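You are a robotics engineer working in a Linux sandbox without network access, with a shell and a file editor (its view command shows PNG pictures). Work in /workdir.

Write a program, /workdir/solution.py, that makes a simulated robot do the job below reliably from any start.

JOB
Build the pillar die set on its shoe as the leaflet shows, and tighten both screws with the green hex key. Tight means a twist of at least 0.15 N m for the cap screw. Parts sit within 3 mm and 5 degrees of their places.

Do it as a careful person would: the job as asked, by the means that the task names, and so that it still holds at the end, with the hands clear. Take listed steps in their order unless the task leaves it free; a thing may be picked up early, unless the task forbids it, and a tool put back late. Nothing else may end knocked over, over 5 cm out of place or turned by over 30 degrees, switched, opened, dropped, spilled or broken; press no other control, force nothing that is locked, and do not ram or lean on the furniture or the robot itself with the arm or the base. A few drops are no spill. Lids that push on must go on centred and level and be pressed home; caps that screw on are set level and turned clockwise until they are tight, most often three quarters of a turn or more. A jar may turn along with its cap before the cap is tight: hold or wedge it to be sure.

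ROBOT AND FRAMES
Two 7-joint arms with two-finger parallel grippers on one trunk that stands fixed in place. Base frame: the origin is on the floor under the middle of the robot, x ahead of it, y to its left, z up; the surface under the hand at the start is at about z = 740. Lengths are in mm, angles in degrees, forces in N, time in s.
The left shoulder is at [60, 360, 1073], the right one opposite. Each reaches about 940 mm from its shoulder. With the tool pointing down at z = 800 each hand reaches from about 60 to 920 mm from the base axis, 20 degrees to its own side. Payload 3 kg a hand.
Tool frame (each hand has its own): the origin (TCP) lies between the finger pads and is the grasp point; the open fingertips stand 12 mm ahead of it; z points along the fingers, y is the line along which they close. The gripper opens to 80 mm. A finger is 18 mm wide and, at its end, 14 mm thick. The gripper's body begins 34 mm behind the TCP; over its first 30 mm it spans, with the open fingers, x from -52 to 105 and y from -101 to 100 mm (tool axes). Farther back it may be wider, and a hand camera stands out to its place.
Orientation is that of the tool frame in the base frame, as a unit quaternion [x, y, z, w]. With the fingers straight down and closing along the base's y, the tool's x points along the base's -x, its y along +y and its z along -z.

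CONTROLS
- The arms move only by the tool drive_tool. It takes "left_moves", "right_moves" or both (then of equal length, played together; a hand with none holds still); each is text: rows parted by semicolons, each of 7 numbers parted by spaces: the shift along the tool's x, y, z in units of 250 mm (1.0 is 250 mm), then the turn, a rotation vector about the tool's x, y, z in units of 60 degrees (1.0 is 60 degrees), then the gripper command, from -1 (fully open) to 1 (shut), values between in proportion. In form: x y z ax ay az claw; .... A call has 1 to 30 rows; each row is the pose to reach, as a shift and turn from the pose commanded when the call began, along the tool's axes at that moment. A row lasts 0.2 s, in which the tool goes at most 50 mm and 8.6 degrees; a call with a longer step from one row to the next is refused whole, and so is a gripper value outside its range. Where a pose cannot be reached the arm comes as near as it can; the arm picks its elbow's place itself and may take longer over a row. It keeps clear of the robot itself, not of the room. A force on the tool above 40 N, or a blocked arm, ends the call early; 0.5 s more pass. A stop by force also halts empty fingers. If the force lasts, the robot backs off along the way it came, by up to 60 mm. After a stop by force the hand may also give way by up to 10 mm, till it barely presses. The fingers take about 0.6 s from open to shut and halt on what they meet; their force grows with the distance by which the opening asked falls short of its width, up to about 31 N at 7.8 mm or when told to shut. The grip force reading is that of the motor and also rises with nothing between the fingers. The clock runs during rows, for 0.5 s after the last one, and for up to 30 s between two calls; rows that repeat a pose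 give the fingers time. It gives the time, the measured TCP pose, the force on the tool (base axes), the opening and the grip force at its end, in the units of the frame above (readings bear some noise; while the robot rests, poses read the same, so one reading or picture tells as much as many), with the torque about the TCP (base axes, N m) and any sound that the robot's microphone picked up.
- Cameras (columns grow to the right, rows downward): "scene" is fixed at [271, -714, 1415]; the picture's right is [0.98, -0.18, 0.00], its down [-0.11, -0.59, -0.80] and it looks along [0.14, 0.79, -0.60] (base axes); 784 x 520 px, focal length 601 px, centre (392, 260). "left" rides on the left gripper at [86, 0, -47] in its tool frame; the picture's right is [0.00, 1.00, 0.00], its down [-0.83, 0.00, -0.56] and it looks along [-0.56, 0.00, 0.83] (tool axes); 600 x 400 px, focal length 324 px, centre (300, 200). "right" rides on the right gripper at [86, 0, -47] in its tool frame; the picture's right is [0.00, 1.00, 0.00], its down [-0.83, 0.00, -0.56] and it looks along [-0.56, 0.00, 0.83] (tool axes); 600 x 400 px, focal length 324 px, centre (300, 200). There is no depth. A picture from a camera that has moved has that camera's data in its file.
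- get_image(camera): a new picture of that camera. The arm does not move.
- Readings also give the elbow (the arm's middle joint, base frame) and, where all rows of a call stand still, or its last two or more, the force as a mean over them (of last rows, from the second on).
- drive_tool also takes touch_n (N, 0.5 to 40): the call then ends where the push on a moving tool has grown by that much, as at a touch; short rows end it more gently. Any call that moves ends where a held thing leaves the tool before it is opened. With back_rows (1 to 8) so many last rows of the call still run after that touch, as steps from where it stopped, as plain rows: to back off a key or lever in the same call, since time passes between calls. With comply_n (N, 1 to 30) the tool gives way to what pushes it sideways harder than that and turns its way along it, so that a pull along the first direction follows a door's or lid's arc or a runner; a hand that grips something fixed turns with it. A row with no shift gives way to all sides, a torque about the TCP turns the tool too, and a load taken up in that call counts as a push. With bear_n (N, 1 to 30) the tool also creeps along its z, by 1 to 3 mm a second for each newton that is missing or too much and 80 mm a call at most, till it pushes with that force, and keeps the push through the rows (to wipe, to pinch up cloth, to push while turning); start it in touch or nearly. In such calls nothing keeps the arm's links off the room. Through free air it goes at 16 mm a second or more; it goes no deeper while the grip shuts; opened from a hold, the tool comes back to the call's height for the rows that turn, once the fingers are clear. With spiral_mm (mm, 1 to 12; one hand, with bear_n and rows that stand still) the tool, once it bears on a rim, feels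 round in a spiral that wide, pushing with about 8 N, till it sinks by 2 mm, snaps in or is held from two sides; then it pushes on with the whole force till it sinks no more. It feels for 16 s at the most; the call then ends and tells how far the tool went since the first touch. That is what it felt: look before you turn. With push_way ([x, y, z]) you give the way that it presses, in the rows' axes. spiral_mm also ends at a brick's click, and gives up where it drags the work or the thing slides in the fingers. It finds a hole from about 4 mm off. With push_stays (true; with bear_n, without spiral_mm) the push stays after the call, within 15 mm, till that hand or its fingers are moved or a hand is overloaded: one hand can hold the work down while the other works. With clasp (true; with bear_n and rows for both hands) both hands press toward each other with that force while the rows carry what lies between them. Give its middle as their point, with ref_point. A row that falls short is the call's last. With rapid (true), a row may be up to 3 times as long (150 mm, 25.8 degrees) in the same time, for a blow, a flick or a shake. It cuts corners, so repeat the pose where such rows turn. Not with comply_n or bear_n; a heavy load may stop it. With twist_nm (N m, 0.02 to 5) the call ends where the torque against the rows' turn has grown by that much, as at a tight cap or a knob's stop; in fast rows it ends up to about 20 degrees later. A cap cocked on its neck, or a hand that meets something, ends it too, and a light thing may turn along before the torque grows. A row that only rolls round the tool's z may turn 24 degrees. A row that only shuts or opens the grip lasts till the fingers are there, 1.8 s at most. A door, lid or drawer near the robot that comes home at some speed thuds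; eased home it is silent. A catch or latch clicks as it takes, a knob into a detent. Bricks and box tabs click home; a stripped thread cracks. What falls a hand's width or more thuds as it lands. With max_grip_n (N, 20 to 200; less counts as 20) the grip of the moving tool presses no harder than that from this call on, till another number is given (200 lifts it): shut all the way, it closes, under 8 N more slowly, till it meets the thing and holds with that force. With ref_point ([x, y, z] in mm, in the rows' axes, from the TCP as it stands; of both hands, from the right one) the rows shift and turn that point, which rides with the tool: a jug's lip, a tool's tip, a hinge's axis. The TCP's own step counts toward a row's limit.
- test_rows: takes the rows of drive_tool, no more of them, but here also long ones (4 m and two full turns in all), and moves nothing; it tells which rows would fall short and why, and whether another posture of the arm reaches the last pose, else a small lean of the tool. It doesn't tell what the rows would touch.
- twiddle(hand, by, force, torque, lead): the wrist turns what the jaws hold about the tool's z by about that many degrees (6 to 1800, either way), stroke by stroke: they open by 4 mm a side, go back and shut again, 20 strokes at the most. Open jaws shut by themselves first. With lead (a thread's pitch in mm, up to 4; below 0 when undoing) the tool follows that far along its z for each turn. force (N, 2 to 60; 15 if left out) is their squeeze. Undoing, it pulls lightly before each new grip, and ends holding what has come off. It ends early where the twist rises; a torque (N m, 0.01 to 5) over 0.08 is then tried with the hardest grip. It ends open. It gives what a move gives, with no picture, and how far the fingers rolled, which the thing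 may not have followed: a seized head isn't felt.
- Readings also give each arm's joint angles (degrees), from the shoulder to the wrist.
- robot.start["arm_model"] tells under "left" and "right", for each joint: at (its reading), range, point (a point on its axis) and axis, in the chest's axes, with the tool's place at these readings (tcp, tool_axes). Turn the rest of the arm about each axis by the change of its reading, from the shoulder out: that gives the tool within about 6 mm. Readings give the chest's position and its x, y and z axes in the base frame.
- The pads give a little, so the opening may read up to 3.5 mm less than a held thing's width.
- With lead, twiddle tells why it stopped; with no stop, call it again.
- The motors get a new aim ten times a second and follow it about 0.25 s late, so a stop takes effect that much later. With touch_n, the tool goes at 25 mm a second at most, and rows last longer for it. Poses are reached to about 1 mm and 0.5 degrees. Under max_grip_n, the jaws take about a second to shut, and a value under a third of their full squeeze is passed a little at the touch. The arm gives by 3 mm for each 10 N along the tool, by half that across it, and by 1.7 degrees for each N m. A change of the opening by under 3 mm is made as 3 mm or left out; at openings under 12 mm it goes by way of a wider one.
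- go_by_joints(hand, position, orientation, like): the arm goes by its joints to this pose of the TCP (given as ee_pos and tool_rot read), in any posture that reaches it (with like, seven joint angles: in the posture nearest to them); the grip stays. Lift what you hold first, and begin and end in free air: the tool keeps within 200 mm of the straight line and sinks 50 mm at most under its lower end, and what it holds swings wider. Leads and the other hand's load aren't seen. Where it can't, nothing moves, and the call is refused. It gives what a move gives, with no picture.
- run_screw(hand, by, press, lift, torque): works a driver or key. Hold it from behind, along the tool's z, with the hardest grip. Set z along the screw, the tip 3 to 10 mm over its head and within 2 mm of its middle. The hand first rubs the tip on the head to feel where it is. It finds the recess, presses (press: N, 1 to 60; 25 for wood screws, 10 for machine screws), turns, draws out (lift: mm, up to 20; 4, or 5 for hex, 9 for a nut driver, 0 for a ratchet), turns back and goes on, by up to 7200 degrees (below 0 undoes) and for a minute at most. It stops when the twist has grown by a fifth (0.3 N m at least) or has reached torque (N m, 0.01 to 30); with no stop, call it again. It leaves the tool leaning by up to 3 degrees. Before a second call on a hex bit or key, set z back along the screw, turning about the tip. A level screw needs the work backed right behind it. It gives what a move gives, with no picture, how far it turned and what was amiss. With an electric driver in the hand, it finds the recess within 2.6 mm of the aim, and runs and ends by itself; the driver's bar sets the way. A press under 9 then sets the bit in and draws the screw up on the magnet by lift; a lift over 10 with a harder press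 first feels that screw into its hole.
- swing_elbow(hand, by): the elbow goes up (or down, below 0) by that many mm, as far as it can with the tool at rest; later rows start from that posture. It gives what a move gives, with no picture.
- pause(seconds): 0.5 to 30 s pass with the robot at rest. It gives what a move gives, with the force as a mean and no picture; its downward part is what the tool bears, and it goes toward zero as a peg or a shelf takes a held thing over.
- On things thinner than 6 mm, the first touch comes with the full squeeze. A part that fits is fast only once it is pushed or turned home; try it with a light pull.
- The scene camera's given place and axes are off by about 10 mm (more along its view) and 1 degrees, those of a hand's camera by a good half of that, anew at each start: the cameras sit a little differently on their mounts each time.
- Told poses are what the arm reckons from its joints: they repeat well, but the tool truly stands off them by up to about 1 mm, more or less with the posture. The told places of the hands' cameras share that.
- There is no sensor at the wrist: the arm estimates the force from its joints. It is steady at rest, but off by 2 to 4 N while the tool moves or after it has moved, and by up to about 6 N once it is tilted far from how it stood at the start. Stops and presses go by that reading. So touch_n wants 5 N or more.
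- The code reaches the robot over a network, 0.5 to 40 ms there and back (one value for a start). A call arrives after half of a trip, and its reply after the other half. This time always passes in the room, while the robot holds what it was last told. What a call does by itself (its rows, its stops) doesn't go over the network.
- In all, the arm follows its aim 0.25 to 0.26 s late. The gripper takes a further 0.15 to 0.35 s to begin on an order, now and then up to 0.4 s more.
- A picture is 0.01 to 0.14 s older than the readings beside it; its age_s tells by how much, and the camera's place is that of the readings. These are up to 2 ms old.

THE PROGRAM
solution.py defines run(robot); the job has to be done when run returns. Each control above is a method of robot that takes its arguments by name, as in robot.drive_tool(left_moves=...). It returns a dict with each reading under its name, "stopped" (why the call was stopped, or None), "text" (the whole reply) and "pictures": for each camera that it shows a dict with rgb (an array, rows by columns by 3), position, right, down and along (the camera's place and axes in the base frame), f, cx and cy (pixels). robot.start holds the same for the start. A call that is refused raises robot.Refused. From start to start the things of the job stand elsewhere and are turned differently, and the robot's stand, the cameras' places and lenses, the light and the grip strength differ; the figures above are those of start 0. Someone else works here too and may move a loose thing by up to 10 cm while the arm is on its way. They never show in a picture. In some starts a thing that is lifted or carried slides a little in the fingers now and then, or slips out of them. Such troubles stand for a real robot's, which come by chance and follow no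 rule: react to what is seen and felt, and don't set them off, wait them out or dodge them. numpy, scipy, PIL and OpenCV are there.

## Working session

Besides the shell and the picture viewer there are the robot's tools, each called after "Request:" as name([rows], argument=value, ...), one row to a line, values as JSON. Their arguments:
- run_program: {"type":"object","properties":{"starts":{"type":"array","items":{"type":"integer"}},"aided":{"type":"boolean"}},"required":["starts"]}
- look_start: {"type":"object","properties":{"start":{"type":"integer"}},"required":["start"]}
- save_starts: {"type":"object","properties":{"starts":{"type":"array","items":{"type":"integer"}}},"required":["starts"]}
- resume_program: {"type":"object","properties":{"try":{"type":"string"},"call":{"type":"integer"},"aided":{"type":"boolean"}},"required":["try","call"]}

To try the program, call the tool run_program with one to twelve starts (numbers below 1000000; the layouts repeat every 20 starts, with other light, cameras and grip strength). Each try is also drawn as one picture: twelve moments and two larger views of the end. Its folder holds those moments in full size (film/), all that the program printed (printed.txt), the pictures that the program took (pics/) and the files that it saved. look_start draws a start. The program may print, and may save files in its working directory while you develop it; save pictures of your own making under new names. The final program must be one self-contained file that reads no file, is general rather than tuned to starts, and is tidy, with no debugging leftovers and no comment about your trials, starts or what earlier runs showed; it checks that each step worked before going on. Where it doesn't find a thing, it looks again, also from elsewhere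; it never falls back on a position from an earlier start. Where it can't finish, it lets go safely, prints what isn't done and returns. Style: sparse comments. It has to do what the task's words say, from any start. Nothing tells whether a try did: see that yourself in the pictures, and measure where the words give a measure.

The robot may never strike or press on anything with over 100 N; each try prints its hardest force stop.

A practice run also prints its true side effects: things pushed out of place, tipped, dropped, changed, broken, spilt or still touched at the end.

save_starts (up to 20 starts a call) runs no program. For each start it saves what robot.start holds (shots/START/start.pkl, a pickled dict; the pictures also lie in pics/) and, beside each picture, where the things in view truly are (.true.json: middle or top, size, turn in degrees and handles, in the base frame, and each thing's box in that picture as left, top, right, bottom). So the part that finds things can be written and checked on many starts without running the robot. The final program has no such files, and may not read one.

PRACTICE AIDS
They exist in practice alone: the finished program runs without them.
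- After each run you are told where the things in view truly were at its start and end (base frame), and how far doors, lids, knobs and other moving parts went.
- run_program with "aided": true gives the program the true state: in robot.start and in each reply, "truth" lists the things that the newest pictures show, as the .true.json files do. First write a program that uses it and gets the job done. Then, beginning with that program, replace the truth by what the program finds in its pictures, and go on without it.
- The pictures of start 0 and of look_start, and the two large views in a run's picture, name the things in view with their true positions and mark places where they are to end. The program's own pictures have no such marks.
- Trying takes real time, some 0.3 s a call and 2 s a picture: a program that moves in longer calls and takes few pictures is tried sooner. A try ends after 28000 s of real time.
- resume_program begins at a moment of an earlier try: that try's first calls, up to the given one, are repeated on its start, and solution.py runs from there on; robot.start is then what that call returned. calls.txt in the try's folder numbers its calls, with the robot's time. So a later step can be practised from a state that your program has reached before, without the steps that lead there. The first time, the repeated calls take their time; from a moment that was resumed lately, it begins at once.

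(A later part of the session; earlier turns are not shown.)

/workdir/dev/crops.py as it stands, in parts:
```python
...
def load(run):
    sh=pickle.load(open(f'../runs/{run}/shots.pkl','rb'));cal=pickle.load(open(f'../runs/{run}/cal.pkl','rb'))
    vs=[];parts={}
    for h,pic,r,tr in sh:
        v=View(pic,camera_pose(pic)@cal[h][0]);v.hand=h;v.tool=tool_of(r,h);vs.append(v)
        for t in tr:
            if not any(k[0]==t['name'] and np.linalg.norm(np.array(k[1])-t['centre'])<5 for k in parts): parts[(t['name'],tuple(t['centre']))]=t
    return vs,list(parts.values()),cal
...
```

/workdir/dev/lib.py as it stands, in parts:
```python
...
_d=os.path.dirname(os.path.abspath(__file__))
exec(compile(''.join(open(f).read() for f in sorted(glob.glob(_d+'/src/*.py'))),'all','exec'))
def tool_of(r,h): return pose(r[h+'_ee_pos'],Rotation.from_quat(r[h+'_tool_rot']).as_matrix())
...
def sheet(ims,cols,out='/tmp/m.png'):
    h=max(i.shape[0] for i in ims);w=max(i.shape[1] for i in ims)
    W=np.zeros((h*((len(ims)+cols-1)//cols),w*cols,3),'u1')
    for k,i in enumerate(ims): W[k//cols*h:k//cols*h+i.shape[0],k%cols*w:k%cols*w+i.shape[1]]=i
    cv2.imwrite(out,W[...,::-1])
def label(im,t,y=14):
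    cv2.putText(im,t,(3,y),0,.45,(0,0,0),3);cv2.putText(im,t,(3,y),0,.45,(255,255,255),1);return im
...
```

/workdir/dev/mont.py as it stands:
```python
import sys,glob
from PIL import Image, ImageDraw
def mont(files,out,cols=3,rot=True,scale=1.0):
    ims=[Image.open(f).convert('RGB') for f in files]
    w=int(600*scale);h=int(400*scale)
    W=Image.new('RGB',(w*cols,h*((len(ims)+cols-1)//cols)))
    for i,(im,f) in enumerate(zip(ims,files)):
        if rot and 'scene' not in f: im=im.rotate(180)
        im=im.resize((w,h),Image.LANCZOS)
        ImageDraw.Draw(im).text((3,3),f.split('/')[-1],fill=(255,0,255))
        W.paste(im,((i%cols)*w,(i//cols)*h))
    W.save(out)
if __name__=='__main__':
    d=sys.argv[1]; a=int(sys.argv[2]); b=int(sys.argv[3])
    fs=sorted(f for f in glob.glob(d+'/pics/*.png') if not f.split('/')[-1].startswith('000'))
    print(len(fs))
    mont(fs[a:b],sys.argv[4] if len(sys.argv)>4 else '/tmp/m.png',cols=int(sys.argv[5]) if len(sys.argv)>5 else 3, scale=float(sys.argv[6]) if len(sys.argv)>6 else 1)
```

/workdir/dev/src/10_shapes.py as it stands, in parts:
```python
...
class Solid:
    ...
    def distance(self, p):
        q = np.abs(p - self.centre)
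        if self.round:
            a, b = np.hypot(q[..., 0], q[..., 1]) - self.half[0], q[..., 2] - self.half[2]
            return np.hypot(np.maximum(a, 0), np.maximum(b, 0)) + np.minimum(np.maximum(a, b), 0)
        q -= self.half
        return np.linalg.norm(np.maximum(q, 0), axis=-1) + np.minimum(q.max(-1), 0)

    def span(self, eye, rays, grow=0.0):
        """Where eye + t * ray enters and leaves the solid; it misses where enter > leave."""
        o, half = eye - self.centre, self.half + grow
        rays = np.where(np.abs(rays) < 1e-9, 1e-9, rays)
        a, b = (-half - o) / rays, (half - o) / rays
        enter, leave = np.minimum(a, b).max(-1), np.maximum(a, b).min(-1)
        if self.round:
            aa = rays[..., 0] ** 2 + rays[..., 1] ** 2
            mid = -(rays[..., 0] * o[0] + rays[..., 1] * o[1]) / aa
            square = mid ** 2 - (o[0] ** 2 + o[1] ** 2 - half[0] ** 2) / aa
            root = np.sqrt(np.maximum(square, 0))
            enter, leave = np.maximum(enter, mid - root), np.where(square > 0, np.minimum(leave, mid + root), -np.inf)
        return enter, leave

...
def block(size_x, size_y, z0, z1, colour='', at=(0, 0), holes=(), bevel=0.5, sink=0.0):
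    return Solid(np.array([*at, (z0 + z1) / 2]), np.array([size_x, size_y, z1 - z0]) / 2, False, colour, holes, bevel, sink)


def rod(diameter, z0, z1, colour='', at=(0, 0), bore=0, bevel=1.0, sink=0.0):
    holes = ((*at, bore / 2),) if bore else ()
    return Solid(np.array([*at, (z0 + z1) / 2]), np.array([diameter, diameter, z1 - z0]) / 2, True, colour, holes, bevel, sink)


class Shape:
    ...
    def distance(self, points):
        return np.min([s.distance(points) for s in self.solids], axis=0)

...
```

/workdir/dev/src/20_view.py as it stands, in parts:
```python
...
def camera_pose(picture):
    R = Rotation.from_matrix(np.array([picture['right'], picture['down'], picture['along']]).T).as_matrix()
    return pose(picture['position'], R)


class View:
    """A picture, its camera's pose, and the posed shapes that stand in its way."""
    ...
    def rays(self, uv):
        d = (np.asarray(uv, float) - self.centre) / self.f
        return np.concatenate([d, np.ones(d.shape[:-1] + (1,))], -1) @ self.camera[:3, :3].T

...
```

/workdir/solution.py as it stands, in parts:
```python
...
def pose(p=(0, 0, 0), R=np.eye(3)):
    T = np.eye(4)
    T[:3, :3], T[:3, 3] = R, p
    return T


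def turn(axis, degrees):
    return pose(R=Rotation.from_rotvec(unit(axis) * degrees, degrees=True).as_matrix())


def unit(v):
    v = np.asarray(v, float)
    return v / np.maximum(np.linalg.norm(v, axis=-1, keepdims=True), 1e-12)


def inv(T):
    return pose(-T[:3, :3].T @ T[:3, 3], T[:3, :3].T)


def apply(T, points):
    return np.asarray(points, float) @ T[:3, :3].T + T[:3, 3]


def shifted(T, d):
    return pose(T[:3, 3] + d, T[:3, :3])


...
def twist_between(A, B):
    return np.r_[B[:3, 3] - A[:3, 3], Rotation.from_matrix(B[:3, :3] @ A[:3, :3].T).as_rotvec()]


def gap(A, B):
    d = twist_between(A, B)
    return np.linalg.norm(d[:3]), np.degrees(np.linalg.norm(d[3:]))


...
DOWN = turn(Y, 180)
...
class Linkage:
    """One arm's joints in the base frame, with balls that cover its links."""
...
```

```bash
cd /workdir; python3 dev/mont.py runs/006_start29 0 12 /tmp/m.png 3 0.9; python3 - <<'E'
import json,glob,numpy as np
for s in range(20):
    T={}
    for f in glob.glob(f'shots/{s}/pics/*.true.json'):
        for t in json.load(open(f))['things']: T[(t['name'],tuple(t['centre']))]=t
    d=[t for t in T.values() if t['name']=='guide pillar']
    o=None
    if d:
        c=np.array(max(d,key=lambda t:t['centre'][1])['centre']); 
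        o=c-[102,262,57] if len(d)==2 else None
    if o is None: print(s,'?');continue
    print(s,o[:2],' | '.join(f"{t['name'].split()[-1][:5] if 'plate' not in t['name'] else t['name'][:3]+'P'} {int(t['centre'][0]-o[0])},{int(t['centre'][1]-o[1])},{int(t['centre'][2]-752)}"+(f" T{t['tilt']}" if t['tilt'] else '') for t in sorted(T.values(),key=lambda t:t['name']) if t['name'] not in('dowel','guide pillar')))
E
```

```text
25
0 [505.  10.] bluP 92,0,7 | screw 111,111,5 T81 | screw 122,-115,5 T81 | butto -118,80,10 | dieP -133,-24,5 T20 | bush -98,258,15 | bush 60,129,15 | punch -118,-143,22 | shaP -73,-231,19 | bridg 13,-300,5 T13 | sprin 46,245,25 | sprin -18,199,25
1 [555.  60.] bluP 77,13,7 | screw 139,-209,-1 T115 | screw -20,-301,-7 T81 | butto -127,-44,10 | dieP -46,295,5 T15 | bush -165,105,2 T98 | bush -171,280,2 T98 | punch 45,-179,22 | shaP -64,-179,19 | bridg -64,-258,9 | sprin -71,159,25 | sprin -17,146,25
2 [ 505. -140.] bluP 92,0,7 | screw -1,-119,5 T81 | screw -61,-140,5 T81 | butto 44,273,10 | dieP -134,239,5 T15 | bush -113,121,15 | bush -24,219,15 | punch -14,-213,22 | shaP -145,-75,16 T14 | bridg -8,-289,9 | sprin -7,283,25 | sprin 30,196,25
3 [605.  10.] bluP 92,0,7 | screw 140,59,-1 T115 | screw 73,-137,6 T84 | butto -149,128,-1 T90 | dieP -111,241,6 | bush -32,258,15 | bush -116,20,15 | punch 67,-232,22 | shaP 10,-151,19 | bridg -70,-271,9 | sprin 30,258,25 | sprin 44,169,25
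4 [455. -90.] bluP 92,0,7 | screw 29,-271,5 T81 | screw -69,-141,5 T81 | butto -114,116,10 | dieP -97,224,6 | bush 42,139,15 | bush -130,306,8 T28 | punch 74,-226,22 | shaP -41,-249,19 | bridg -139,-105,5 T14 | sprin -1,250,25 | sprin -37,142,25
5 [455. -90.] bluP 92,0,7 | screw -71,-122,5 T81 | screw 52,-134,5 T81 | butto -120,314,-1 T90 | dieP -98,205,6 | bush 40,272,15 | bush -129,103,15 | punch -5,-112,22 | shaP 27,-264,19 | bridg -122,-220,5 T13 | sprin -21,176,25 | sprin 52,159,25
6 [455. -40.] bluP 92,0,7 | screw -15,-160,5 T81 | screw 137,-173,-1 T113 | butto 30,122,10 | dieP -133,208,6 T15 | bush -32,258,15 | bush -120,134,15 | punch 142,-216,10 | shaP -124,-1,19 | bridg -71,-316,0 T69 | sprin 49,326,3 T90 | sprin 20,211,25
7 [455.  60.] bluP 92,0,7 | screw -61,-305,-7 T81 | screw -34,-251,5 T81 | butto -124,111,10 | dieP -128,298,4 T12 | bush -32,258,15 | bush -20,121,15 | punch 141,-187,10 | shaP 5,-143,19 | bridg -128,-134,9 | sprin -123,-5,25 | sprin -105,168,25
8 [455.  10.] bluP 92,0,7 | screw -135,-234,0 T43 | screw 137,90,-7 T81 | butto -97,30,10 | dieP -126,224,6 | bush -117,93,15 | bush 55,141,15 | punch -153,-263,-4 T85 | shaP 20,-264,19 | bridg -141,-101,5 T13 | sprin 30,258,25 | sprin -4,212,25
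9 [505.  60.] bluP 92,0,7 | screw -57,-278,5 T81 | screw -16,-199,5 T81 | butto -43,124,10 | dieP -98,205,6 | bush -101,329,2 T98 | bush -129,1,15 | punch 136,189,10 | shaP -118,70,19 | bridg -171,-169,-3 T180 | sprin 46,197,25 | sprin -7,191,25
10 [555.  10.] bluP 92,0,7 | screw -154,-227,-7 T81 | screw -60,-145,5 T81 | butto 63,-123,10 | dieP -131,289,4 T15 | bush -52,203,15 | bush 59,120,15 | punch -153,-262,-4 T85 | shaP -61,-250,19 | bridg -140,-132,5 T13 | sprin -161,91,3 T90 | sprin -164,200,3 T90
11 [555. -90.] bluP 92,0,7 | screw -18,-136,5 T81 | screw 38,-322,-7 T81 | butto -59,127,10 | dieP -138,178,4 T15 | bush 24,132,15 | bush -18,250,15 | punch 21,-297,10 | shaP -128,-100,19 | bridg -26,-301,5 T13 | sprin 40,288,25 | sprin 30,196,25
12 [655. -40.] bluP 92,0,7 | screw -91,-92,5 T81 | screw -151,-301,-7 T81 | butto 108,109,10 | dieP -115,301,3 T17 | bush -28,269,15 | bush -32,196,15 | punch -36,149,22 | shaP -9,-248,19 | bridg -130,37,5 T13 | sprin 58,205,25 | sprin -94,125,25
13 [ 455. -140.] bluP 92,0,7 | screw 37,-181,5 T81 | screw -73,-198,5 T81 | butto -151,119,-1 T90 | dieP -59,196,6 | bush -20,307,8 T27 | bush -106,-22,15 | punch -136,-256,10 | shaP -10,-171,19 | bridg -133,-151,5 T13 | sprin 36,288,25 | sprin 27,156,25
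14 [455.  60.] bluP 92,0,7 | screw -103,-230,5 T81 | screw 38,-131,5 T81 | butto -117,83,10 | dieP -132,207,6 T16 | bush -147,322,2 T98 | bush 17,251,15 | punch 44,154,22 | shaP 38,-184,19 | bridg -125,-81,9 | sprin 60,202,25 | sprin -2,128,25
15 [505. -40.] bluP 92,0,7 | screw 21,-116,5 T81 | screw -102,-17,5 T81 | butto -118,34,10 | dieP -11,298,4 T14 | bush -99,283,15 | bush -62,202,15 | punch 137,-199,10 | shaP -47,-210,19 | bridg -146,-141,0 T69 | sprin 43,169,25 | sprin -86,133,25
16 [505.  60.] bluP 105,11,7 | screw -117,-164,5 T81 | screw 156,-214,-7 T81 | butto -82,208,10 | dieP -140,-13,4 T12 | bush -15,145,15 | bush 24,269,15 | punch -123,-89,22 | shaP -18,-146,19 | bridg -96,-318,2 T90 | sprin -173,185,3 T90 | sprin -125,271,25
17 [ 455. -140.] bluP 92,0,7 | screw 44,-182,5 T81 | screw 1,-271,5 T81 | butto -106,106,10 | dieP -126,223,6 | bush -27,143,15 | bush -116,-28,15 | punch -113,-111,22 | shaP -83,-272,19 | bridg -123,-197,5 T13 | sprin -56,329,3 T90 | sprin 41,281,25
18 [455. -40.] bluP 92,0,7 | screw -42,-174,5 T81 | screw -111,-47,5 T81 | butto -110,78,10 | dieP -98,252,6 | bush 13,285,15 | bush -88,126,15 | punch 52,-297,10 | shaP -91,-288,19 | bridg -4,-299,5 T13 | sprin 45,144,25 | sprin -20,157,25
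19 [555.  10.] bluP 92,0,7 | screw 24,-152,5 T81 | screw 77,-299,-1 T116 | butto 47,113,10 | dieP -119,235,6 | bush -36,306,8 T28 | bush -166,79,2 T98 | punch -86,-234,22 | shaP -51,-135,19 | bridg -6,-293,5 T13 | sprin -21,149,25 | sprin 47,269,25
```

View /tmp/m.png

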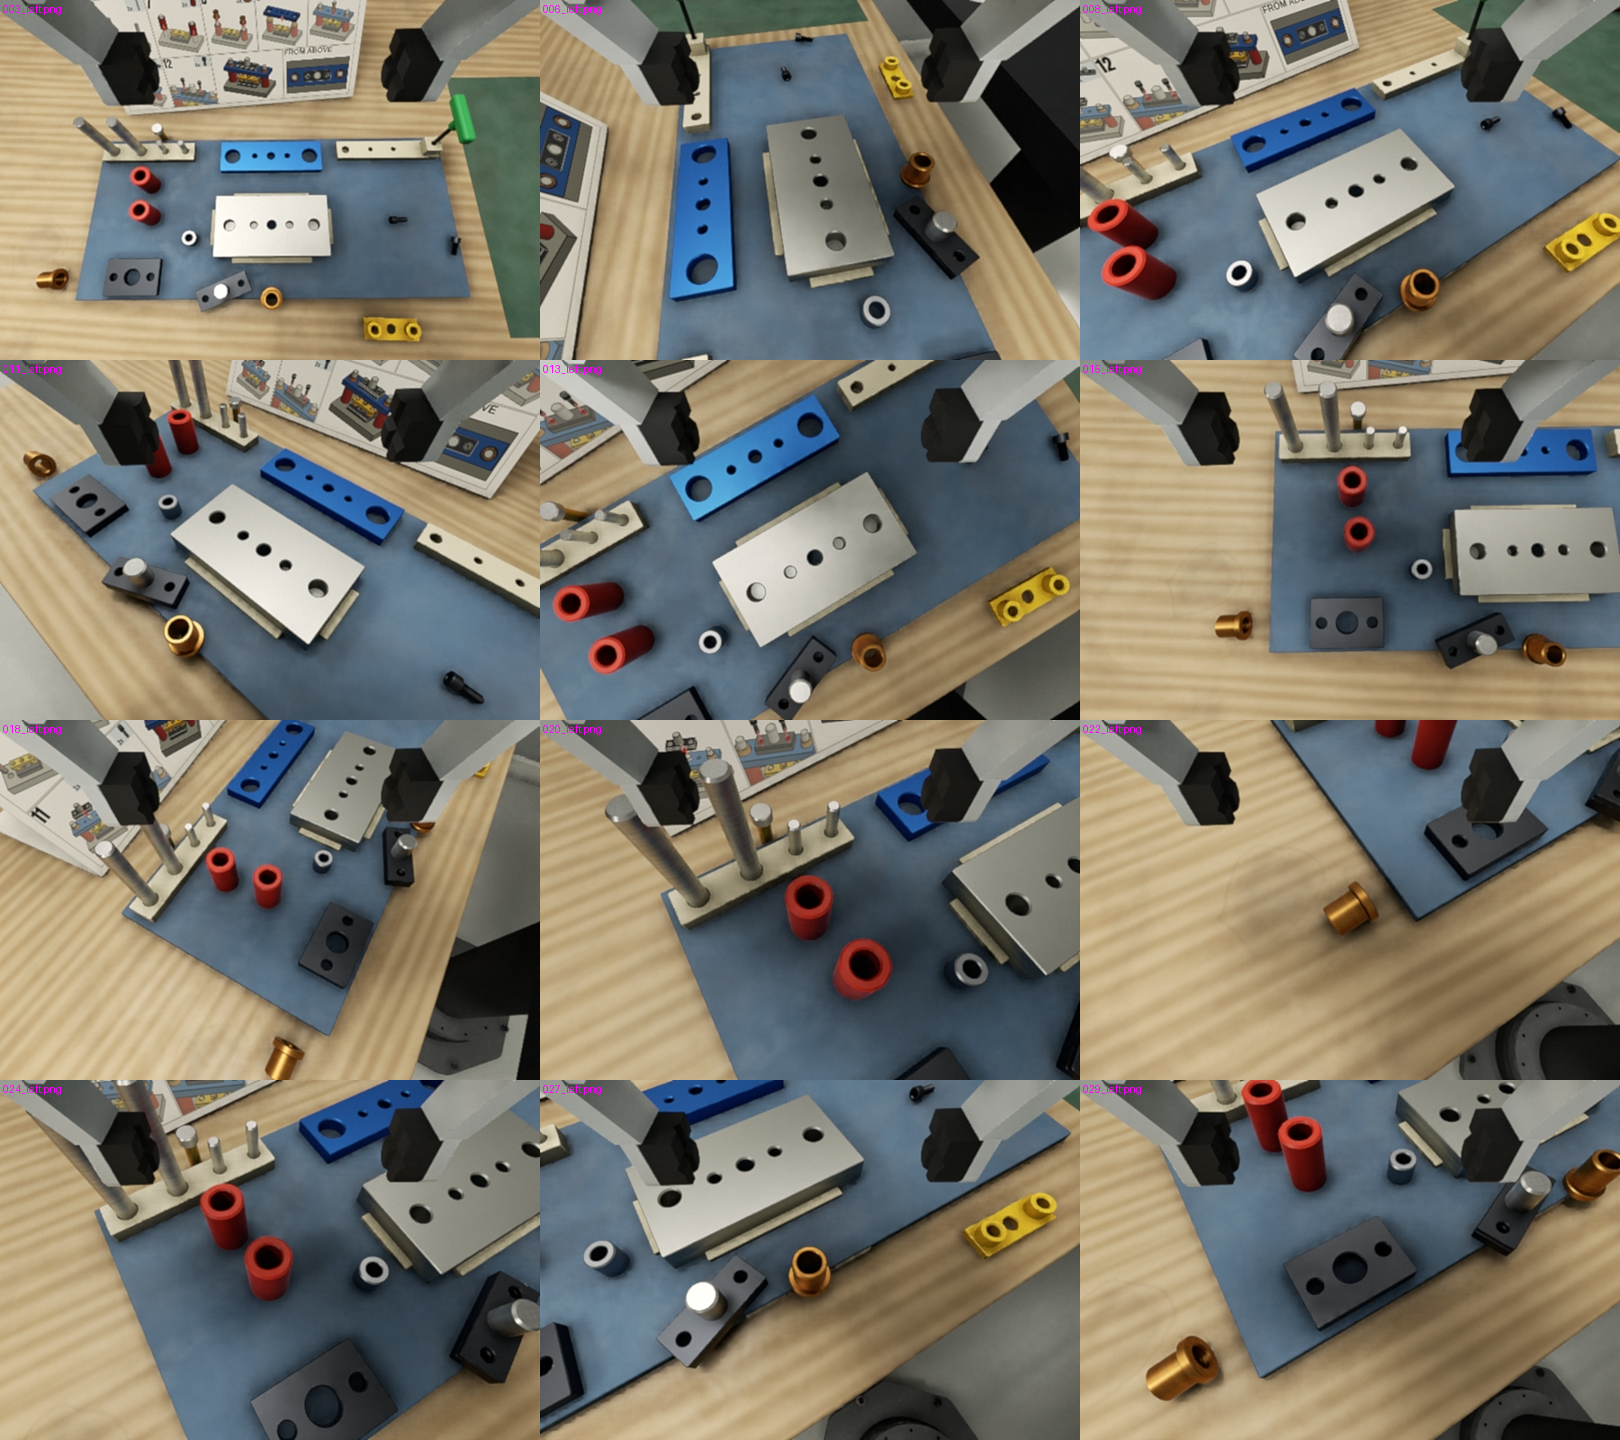

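```bash
cd /workdir; python3 - <<'E'
import pickle,json,glob,numpy as np
s=pickle.load(open('shots/3/start.pkl','rb'))
print({k:(v if k not in('pictures','arm_model','text','truth') else '..') for k,v in s.items()})
print({k:(v if k!='rgb' else v.shape) for k,v in s['pictures']['left'].items()})
print(s['arm_model']['left']['range'])
for n in range(20):
    s=pickle.load(open(f'shots/{n}/start.pkl','rb'))
    names=set()
    for f in glob.glob(f'shots/{n}/pics/*.true.json'):
        for t in json.load(open(f))['things']:
            if t['name'] not in ('guide pillar','dowel','urethane spring','guide bush','die plate','die button','stripper bridge','blue top plate','headed punch','shank plate','cap screw'): names.add(str(t))
    print(n,s['left_ee_pos'],s['right_ee_pos'],s['chest position'],names)
E
cat runs/007_start0/printed.txt | head -30
```

```text
{'stopped': None, 'text': '..', 't': 0.0, 'left_ee_pos': [593.2, 264.4, 1098.6], 'left_tool_rot': [0.0, 1.0, 0.0, 0.0], 'left_force': [0.0, 0.0, 0.0], 'left_wrist_torque': [0.0, 0.0, 0.0], 'left_width': 80.0, 'left_grasp_force': 0.0, 'left_joint angles': [7.6, -2.1, 2.5, 117.0, 0.1, 65.2, 10.1], 'left_elbow': [129.0, 347.1, 1391.8], 'right_ee_pos': [606.3, -156.0, 1059.3], 'right_tool_rot': [0.0, 1.0, 0.0, 0.0], 'right_force': [0.0, 0.0, 0.0], 'right_wrist_torque': [0.0, 0.0, 0.0], 'right_width': 80.0, 'right_grasp_force': 0.1, 'right_joint angles': [15.6, 6.6, 5.1, 111.9, -0.7, 61.4, 20.9], 'right_elbow': [171.9, -321.0, 1377.0], 'chest position': [-0.1, 0.2, 1073.2], 'chest axes': [[1.0, 0.0, 0.0], [0.0, 1.0, 0.0], [0.0, 0.0, 1.0]], 'pictures': '..', 'arm_model': '..'}
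{'position': array([ 506.5,  264.9, 1146.4]), 'right': array([3.e-04, 1.e+00, 2.e-04]), 'down': array([ 8.272e-01, -4.000e-04,  5.620e-01]), 'along': array([ 5.620e-01,  1.000e-04, -8.272e-01]), 'f': 324.5, 'cx': 300.0, 'cy': 200.0, 'age_s': 0.024, 'rgb': (400, 600, 3)}
[[-164.0, 164.0], [-99.0, 99.0], [-164.0, 164.0], [6.0, 174.0], [-164.0, 164.0], [-33.0, 179.0], [-209.0, 119.0]]
0 [442.8, 295.8, 1046.4] [514.9, -157.3, 1097.4] [-0.0, 0.0, 1073.0] set()
1 [523.2, 293.3, 1079.9] [520.0, -178.9, 1021.4] [0.0, 0.1, 1073.0] set()
2 [540.3, 194.2, 1000.5] [577.2, -305.8, 1033.7] [-0.2, 0.0, 1073.0] set()
3 [593.2, 264.4, 1098.6] [606.3, -156.0, 1059.3] [-0.1, 0.2, 1073.2] set()
4 [627.8, 130.1, 1056.7] [510.2, -251.7, 1023.7] [0.0, 0.1, 1073.0] set()
5 [592.6, 245.3, 1024.0] [640.1, -279.5, 1009.7] [0.3, 0.1, 1072.9] set()
6 [557.8, 271.3, 1041.2] [502.3, -230.4, 1042.1] [0.0, 0.1, 1073.0] set()
7 [516.5, 362.1, 1084.3] [640.7, -105.6, 1057.6] [0.1, 0.1, 1073.0] set()
8 [443.4, 291.5, 1074.7] [636.0, -165.7, 1055.2] [0.0, 0.2, 1073.0] set()
9 [477.0, 448.9, 1020.0] [484.0, -34.1, 1033.0] [0.1, -0.1, 1073.0] set()
10 [505.2, 221.3, 1027.6] [622.0, -212.2, 1038.5] [-0.1, 0.1, 1073.0] set()
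11 [522.5, 132.0, 1065.7] [506.5, -277.6, 1103.4] [-0.1, 0.2, 1073.1] set()
12 [462.9, 290.2, 1023.7] [536.8, -223.2, 1074.2] [0.1, -0.1, 1073.0] set()
13 [612.1, 155.2, 1104.4] [511.7, -345.0, 1013.6] [0.1, 0.0, 1072.9] set()
14 [396.2, 336.0, 1068.6] [541.2, -6.8, 1035.9] [-0.1, 0.1, 1073.2] set()
15 [582.5, 347.1, 1045.6] [640.4, -181.9, 999.0] [-0.0, 0.1, 1073.0] set()
16 [503.1, 455.0, 1032.6] [624.7, -41.5, 1079.1] [-0.1, -0.1, 1073.1] set()
17 [666.5, 164.8, 1090.6] [598.5, -351.0, 1026.7] [-0.1, 0.1, 1073.1] set()
18 [542.8, 248.9, 1038.7] [639.3, -223.5, 1003.9] [0.0, 0.1, 1073.0] set()
19 [450.3, 303.1, 1026.8] [657.0, -163.8, 1013.9] [-0.0, -0.1, 1073.0] set()
```

```bash
cd /workdir; python3 - <<'E'
import sys;sys.path.insert(0,'dev')
from lib import *
ims=[]
for n in range(0,20,2):
    s=pickle.load(open(f'shots/{n}/start.pkl','rb'))
    ims.append(label(cv2.resize(s['pictures']['scene']['rgb'],None,fx=.5,fy=.5,interpolation=cv2.INTER_AREA),str(n)))
sheet(ims,4)
E
```

```text
(no output)
```

View /tmp/m.png

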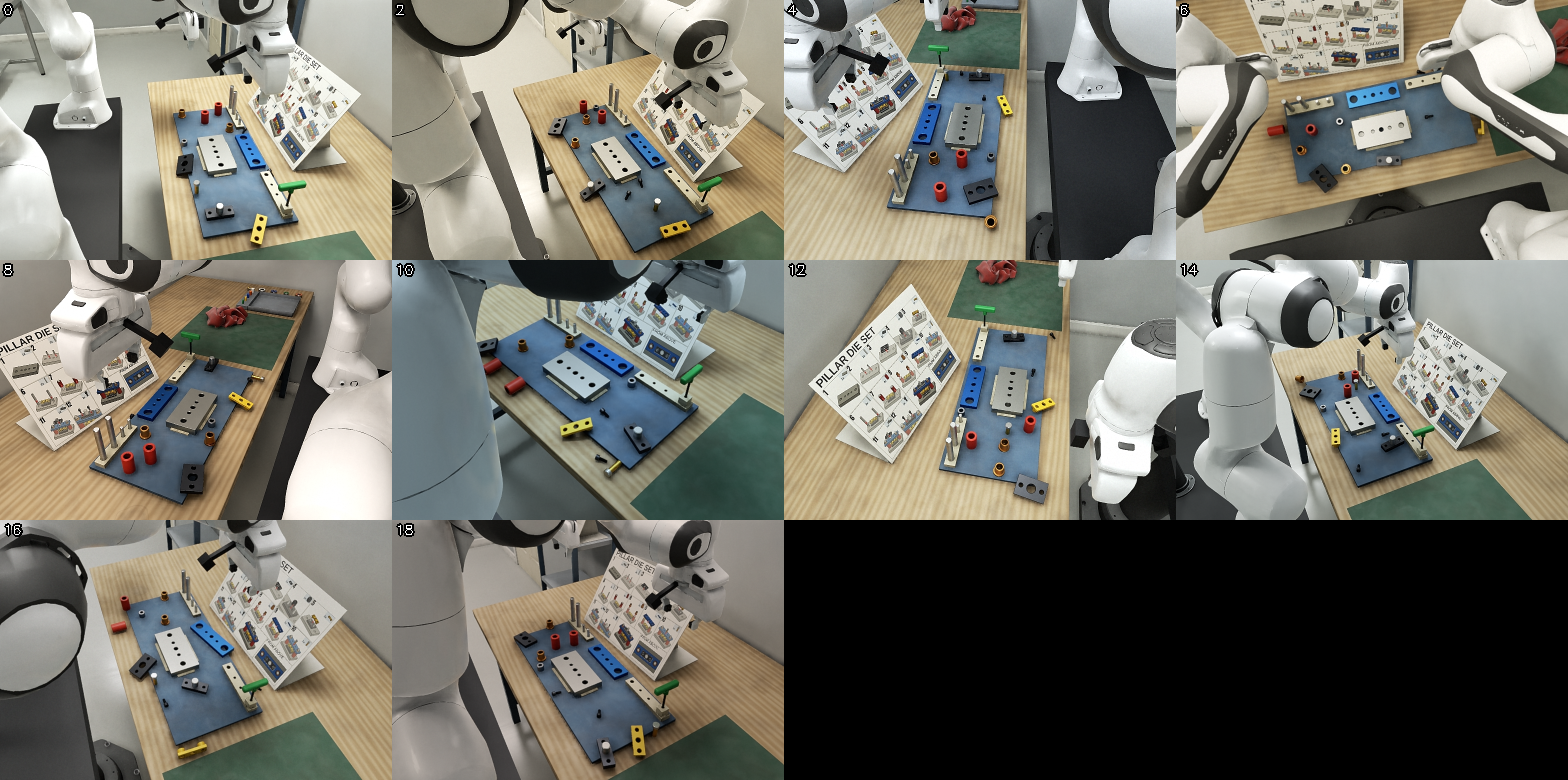

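```bash
cd /workdir/dev; cat > src/12_bench.py <<'E'
# ---------------------------------------------------------------- the bench and the gripper

# The bench frame lies in the middle of the board's top, x toward the racks.
TABLE, TABLE_HEIGHT = -12.0, 740.0
BOARD_HALF = np.array([130.0, 290.0])
SHOE_AT, SHOE_TOP = (-25.0, 0.0), 22.0
RACK_X, RACK_TOP = 102.0, 14.0
DOWEL_Y, PILLAR_Y, KEY_Y = 27.0, 64.0, -262.0


def pair(distance, radius):
    return (0, distance, radius), (0, -distance, radius)


BOARD = Shape(block(*2 * BOARD_HALF, TABLE, 0),
              block(30.5, 152, 0, RACK_TOP, at=(RACK_X, 205)),
              block(30.5, 168, 0, RACK_TOP, at=(RACK_X, -195),
                    holes=((RACK_X, -125, 6.1), (RACK_X, -167, 3.6), (RACK_X, -205, 3.6))),
              block(24, 24, RACK_TOP, 34.3, at=(RACK_X, KEY_Y)), step=4)
SHOE = Shape(block(91.6, 172, 0, SHOE_TOP, holes=((0, 0, 7.3), *pair(DOWEL_Y, 5.8), *pair(PILLAR_Y, 8.9))))
NEST = Shape(block(112, 116, 0, 9, at=SHOE_AT), block(64, 192, 0, 9, at=SHOE_AT))
LANDMARK = Shape(*BOARD.solids, block(91.6, 172, 0, SHOE_TOP, at=SHOE_AT,
                                      holes=[(x + SHOE_AT[0], y, r) for x, y, r in SHOE.solids[0].holes]), step=4)

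FINGER = Shape(block(18, 14, -8, 12, at=(0, 7)), block(20, 19, -16, -8, at=(0, 11.5)), block(21, 22, -34, -16, at=(0, 17)))
HAND = Shape(block(42, 208, -70, -34), block(62, 208, -112, -70), block(32, 32, -77, -45, at=(-36, 0)),
             block(60, 16, -108, -62, at=(50, 0)), block(26, 28, -85, -51, at=(87, 0)), block(13, 28, -80, -60, at=(106.5, 0)),
             rod(90, -280, -107))


def finger_poses(width):
    return pose([0, width / 2, 0]), shifted(turn(Z, 180), [0, -width / 2, 0])
E
cat > src/35_arm.py <<'E'
# ---------------------------------------------------------------- one arm

class Arm:
    """Moves one arm and takes its pictures. Poses are in the bench frame, as this arm reckons it."""

    def __init__(self, robot, side):
        self.robot, self.side = robot, side
        self.sign = 1 if side == 'left' else -1
        self.linkage = Linkage(robot.start['arm_model'][side], pose(robot.start['chest position']))
        self.bench = pose([0, 0, TABLE_HEIGHT - TABLE])
        self.claw, self.load, self.parked = -1.0, None, False
        self.read(robot.start)
        self.told_lens = inv(self.told) @ camera_pose(robot.start['pictures'][side])
        self.lens, self.gain = self.told_lens, np.ones(3)

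    def read(self, reply):
        position, rotation, joints, force, self.width = (
            reply[f'{self.side}_{key}'] for key in ('ee_pos', 'tool_rot', 'joint angles', 'force', 'width'))
        self.told = pose(position, Rotation.from_quat(rotation).as_matrix())
        self.joints, self.force = np.array(joints), np.array(force) @ self.bench[:3, :3]
        note(self.side, 't', reply['t'], 'at', self.tool[:3, 3], 'F', self.force, 'w', self.width, 'q', self.joints.round(), reply['stopped'] or '')  # dev
        return reply

    @property
    def tool(self):
        return inv(self.bench) @ self.told

    def balls(self, joints=None):
        return apply(inv(self.bench), self.linkage.balls(self.joints if joints is None else joints))

    def postures(self, T):
        return self.linkage.postures(self.bench @ T)

    def gripper(self):
        return [(HAND, self.tool)] + [(FINGER, self.tool @ F) for F in finger_poses(self.width)]

    def rows(self, rows, **options):
        text = ';'.join(' '.join(f'{v:.5f}' for v in row) for row in rows)
        return self.read(self.robot.drive_tool(**{self.side + '_moves': text}, **options))

    def move(self, goal, step=40.0, **options):
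        """Goes straight to the goal in rows of step mm; gives the reason where it was stopped."""
        while True:
            d = twist_between(np.eye(4), inv(self.tool) @ goal)
            d[3:] = np.degrees(d[3:])
            n = int(np.ceil(max(np.linalg.norm(d[:3]) / step, np.linalg.norm(d[3:]) / 8, 1)))
            shares = np.arange(1, min(n, 29) + 1) / n
            rows = [[*d[:3] * s / 250, *d[3:] * s / 60, self.claw] for s in [*shares, shares[-1]]]
            stopped = self.rows(rows, **options)['stopped']
            if stopped or n < 30 or gap(self.tool, goal)[0] > np.linalg.norm(d[:3]) - step:
                return stopped

    def shift(self, d, step=40.0, **options):
        return self.move(shifted(self.tool, d), step, **options)

    def settle(self, goal, within=0.35):
        for _ in range(4):
            mm, degrees = gap(self.tool, goal)
            if mm < within and degrees < 0.4 or self.move(goal, 15):
                break

    def go(self, goal, joints):
        T = self.bench @ goal
        return self.read(self.robot.go_by_joints(
            hand=self.side, position=T[:3, 3].tolist(), like=np.asarray(joints).tolist(),
            orientation=Rotation.from_matrix(T[:3, :3]).as_quat().tolist()))['stopped']

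    def jaws(self, width, **options):
        self.claw = float(np.clip(1 - width / 40, -1, 1))
        self.rows([[0] * 6 + [self.claw]], **options)

    def rest(self, seconds=0.5):
        self.read(self.robot.pause(seconds=seconds))

    def view(self, screens=()):
        picture = self.robot.get_image(camera=self.side)['pictures'][self.side]
        self.told = camera_pose(picture) @ inv(self.told_lens)
        view = View(picture, self.tool @ self.lens, self.gripper() + list(screens))
        view.arm, view.told = self, self.told
        keep(view, picture)  # dev
        return view

    def aimed(self, target, distance, yaw, pitch):
        """The tool pose that puts the target in the middle of the picture."""
        R = turn(Z, yaw) @ turn(Y, pitch) @ DOWN
        return shifted(R, target - apply(R @ self.lens, distance * Z))
E
cat > src/32_relief.py <<'E'
# ---------------------------------------------------------------- what stands in the way

def skin(shape, step):
    """Points that cover a shape's surface."""
    points = []
    for s in shape.solids:
        grid = np.stack(np.meshgrid(*[np.linspace(-1, 1, int(np.ceil(2 * h / step)) + 1) for h in s.half]), -1).reshape(-1, 3)
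        grid = grid[np.abs(grid).max(1) == 1]
        if s.round:
            grid[:, :2] = unit(grid[:, :2]) * np.abs(grid[:, :2]).max(1, keepdims=True)
        points.append(s.centre + grid * s.half)
    points = np.vstack(points)
    return points[shape.distance(points) > -0.01]


FINGER_SKIN, HAND_SKIN = skin(FINGER, 4.5), skin(HAND, 11)
HAND_SKIN = HAND_SKIN[HAND_SKIN[:, 2] > -200]


class Relief:
    """The height of everything on the table, on a grid of millimetres."""
    ORIGIN, SIZE = np.array([-450, -750]), (1100, 1500)

    def __init__(self, things, base=None):
        self.height = np.full(self.SIZE, TABLE, np.float32) if base is None else base.height.copy()
        self.grown = {}
        for shape, T in things:
            back = inv(T)
            for s in shape.solids:
                corners = apply(T, s.corners())[:, :2] - self.ORIGIN
                (i0, j0), (i1, j1) = np.clip([corners.min(0) - 1, corners.max(0) + 3], 0, self.SIZE).astype(int)
                i, j = np.mgrid[i0:i1, j0:j1]
                enter, leave = s.span(apply(back, np.stack([i + self.ORIGIN[0], j + self.ORIGIN[1], 0 * i + 900], -1)), -back[:3, 2])
                window = self.height[i0:i1, j0:j1]
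                np.maximum(window, np.where(enter < leave, 900 - enter, TABLE), out=window)

    def at(self, points, margin=0):
        """The greatest height within margin of each point."""
        cell = 1 if margin < 10 else 5
        if margin not in self.grown:
            coarse = cv2.dilate(self.height, np.ones((cell, cell), np.uint8))[::cell, ::cell]
            self.grown[margin] = cv2.dilate(coarse, disc(margin / cell))
        grown = self.grown[margin]
        index = np.clip(((points[..., :2] - self.ORIGIN) / cell + 0.5).astype(int), 0, np.array(grown.shape) - 1)
        return grown[index[..., 0], index[..., 1]]

    def headroom(self, points, margin):
        return (points[..., 2] - self.at(points, margin)).min(-1)


def disc(radius):
    r = np.arange(-int(radius), int(radius) + 1)
    return (np.hypot(r[:, None], r) <= radius + 0.01).astype(np.uint8)
E
python3 - <<'E'
import re
p='src/10_shapes.py';s=open(p).read()
s=s.replace("mid = -(rays[..., 0] * o[0] + rays[..., 1] * o[1]) / aa","mid = -(rays[..., 0] * o[..., 0] + rays[..., 1] * o[..., 1]) / aa")
s=s.replace("square = mid ** 2 - (o[0] ** 2 + o[1] ** 2 - half[0] ** 2) / aa","square = mid ** 2 - (o[..., 0] ** 2 + o[..., 1] ** 2 - half[0] ** 2) / aa")
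s=s.replace("""            root = np.sqrt(np.maximum(square, 0))
            enter, leave = np.maximum(enter, mid - root), np.where(square > 0, np.minimum(leave, mid + root), -np.inf)""","""            root = np.sqrt(np.maximum(square, 0))
            enter, leave = np.maximum(enter, mid - root), np.where(square > 0, np.minimum(leave, mid + root), -np.inf)""")
open(p,'w').write(s)
E
cat > hooks.py <<'E'
import pickle as _pickle, time as _time, traceback as _tb
np.set_printoptions(precision=2, suppress=True, linewidth=250)
_LOG = None
_VIEWS = []
_T0 = _time.time()
def note(*a):
    global _LOG
    if OFFLINE:
        if VERBOSE: print(*a)
        return
    if _LOG is None: _LOG = open('log.txt', 'a', buffering=1)
    print('%6.1f' % (_time.time() - _T0), *a, file=_LOG)
def keep(view, picture):
    view.index = len(_VIEWS); _VIEWS.append(0)
    note('picture', view.index, view.arm.side)
    if not OFFLINE:
        with open('views.pkl', 'ab') as f:
            _pickle.dump(dict(index=view.index, side=view.arm.side, picture={**picture, 'rgb': cv2.imencode('.png', np.asarray(picture['rgb'], 'u1'))[1]}, told=view.told, bench=view.arm.bench, lens=view.arm.lens, gain=view.arm.gain, width=view.arm.width, screens=[T for _, T in view.screens]), f)
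def dump(name, obj):
    if not OFFLINE: _pickle.dump(obj, open(name, 'wb'))
OFFLINE = False
VERBOSE = False
E
cat > build.py <<'E'
import glob,sys,os,re
d=os.path.dirname(os.path.abspath(__file__))
files=sorted(glob.glob(d+'/src/*.py'))
src='\n\n\n'.join(open(f).read().strip('\n') for f in files)+'\n'
if len(sys.argv)>1 and sys.argv[1]=='final':
    src=''.join(l for l in src.splitlines(True) if not l.rstrip().endswith('# dev'))
else:
    src+='\n\n'+open(d+'/hooks.py').read()
    for extra in sys.argv[1:]: src+='\n\n'+open(extra).read()
compile(src,'solution.py','exec')
open(d+'/../solution.py','w').write(src)
print(src.count('\n'),'lines')
E
python3 - <<'E'
s=open('lib.py').read()
s=s.replace("exec(compile(''.join(open(f).read() for f in sorted(glob.glob(_d+'/src/*.py'))),'all','exec'))","for _f in sorted(glob.glob(_d+'/src/*.py'))+[_d+'/hooks.py']: exec(compile(open(_f).read(),_f,'exec'))\nOFFLINE=True")
open('lib.py','w').write(s)
E
python3 - <<'E'
import sys;sys.path.insert(0,'.')
from lib import *
t=time.time();R=Relief([(BOARD,np.eye(4)),(NEST,np.eye(4)),(SHOE,pose((*SHOE_AT,0))),(Shape(rod(16,0,112)),pose((102,217,1)))]);print(time.time()-t)
for m in(2,5,8,30):
    t=time.time();print(R.at(np.array([[102,217+8+m-1,0],[102,217+8+m+6,0]]),m),time.time()-t)
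print(len(FINGER_SKIN),len(HAND_SKIN))
E
```

```text
0.06128525733947754
[113.  14.] 0.014800071716308594
[113.  14.] 0.009558916091918945
[113.  14.] 0.02534174919128418
[113.  14.] 0.0021686553955078125
338 1203
```

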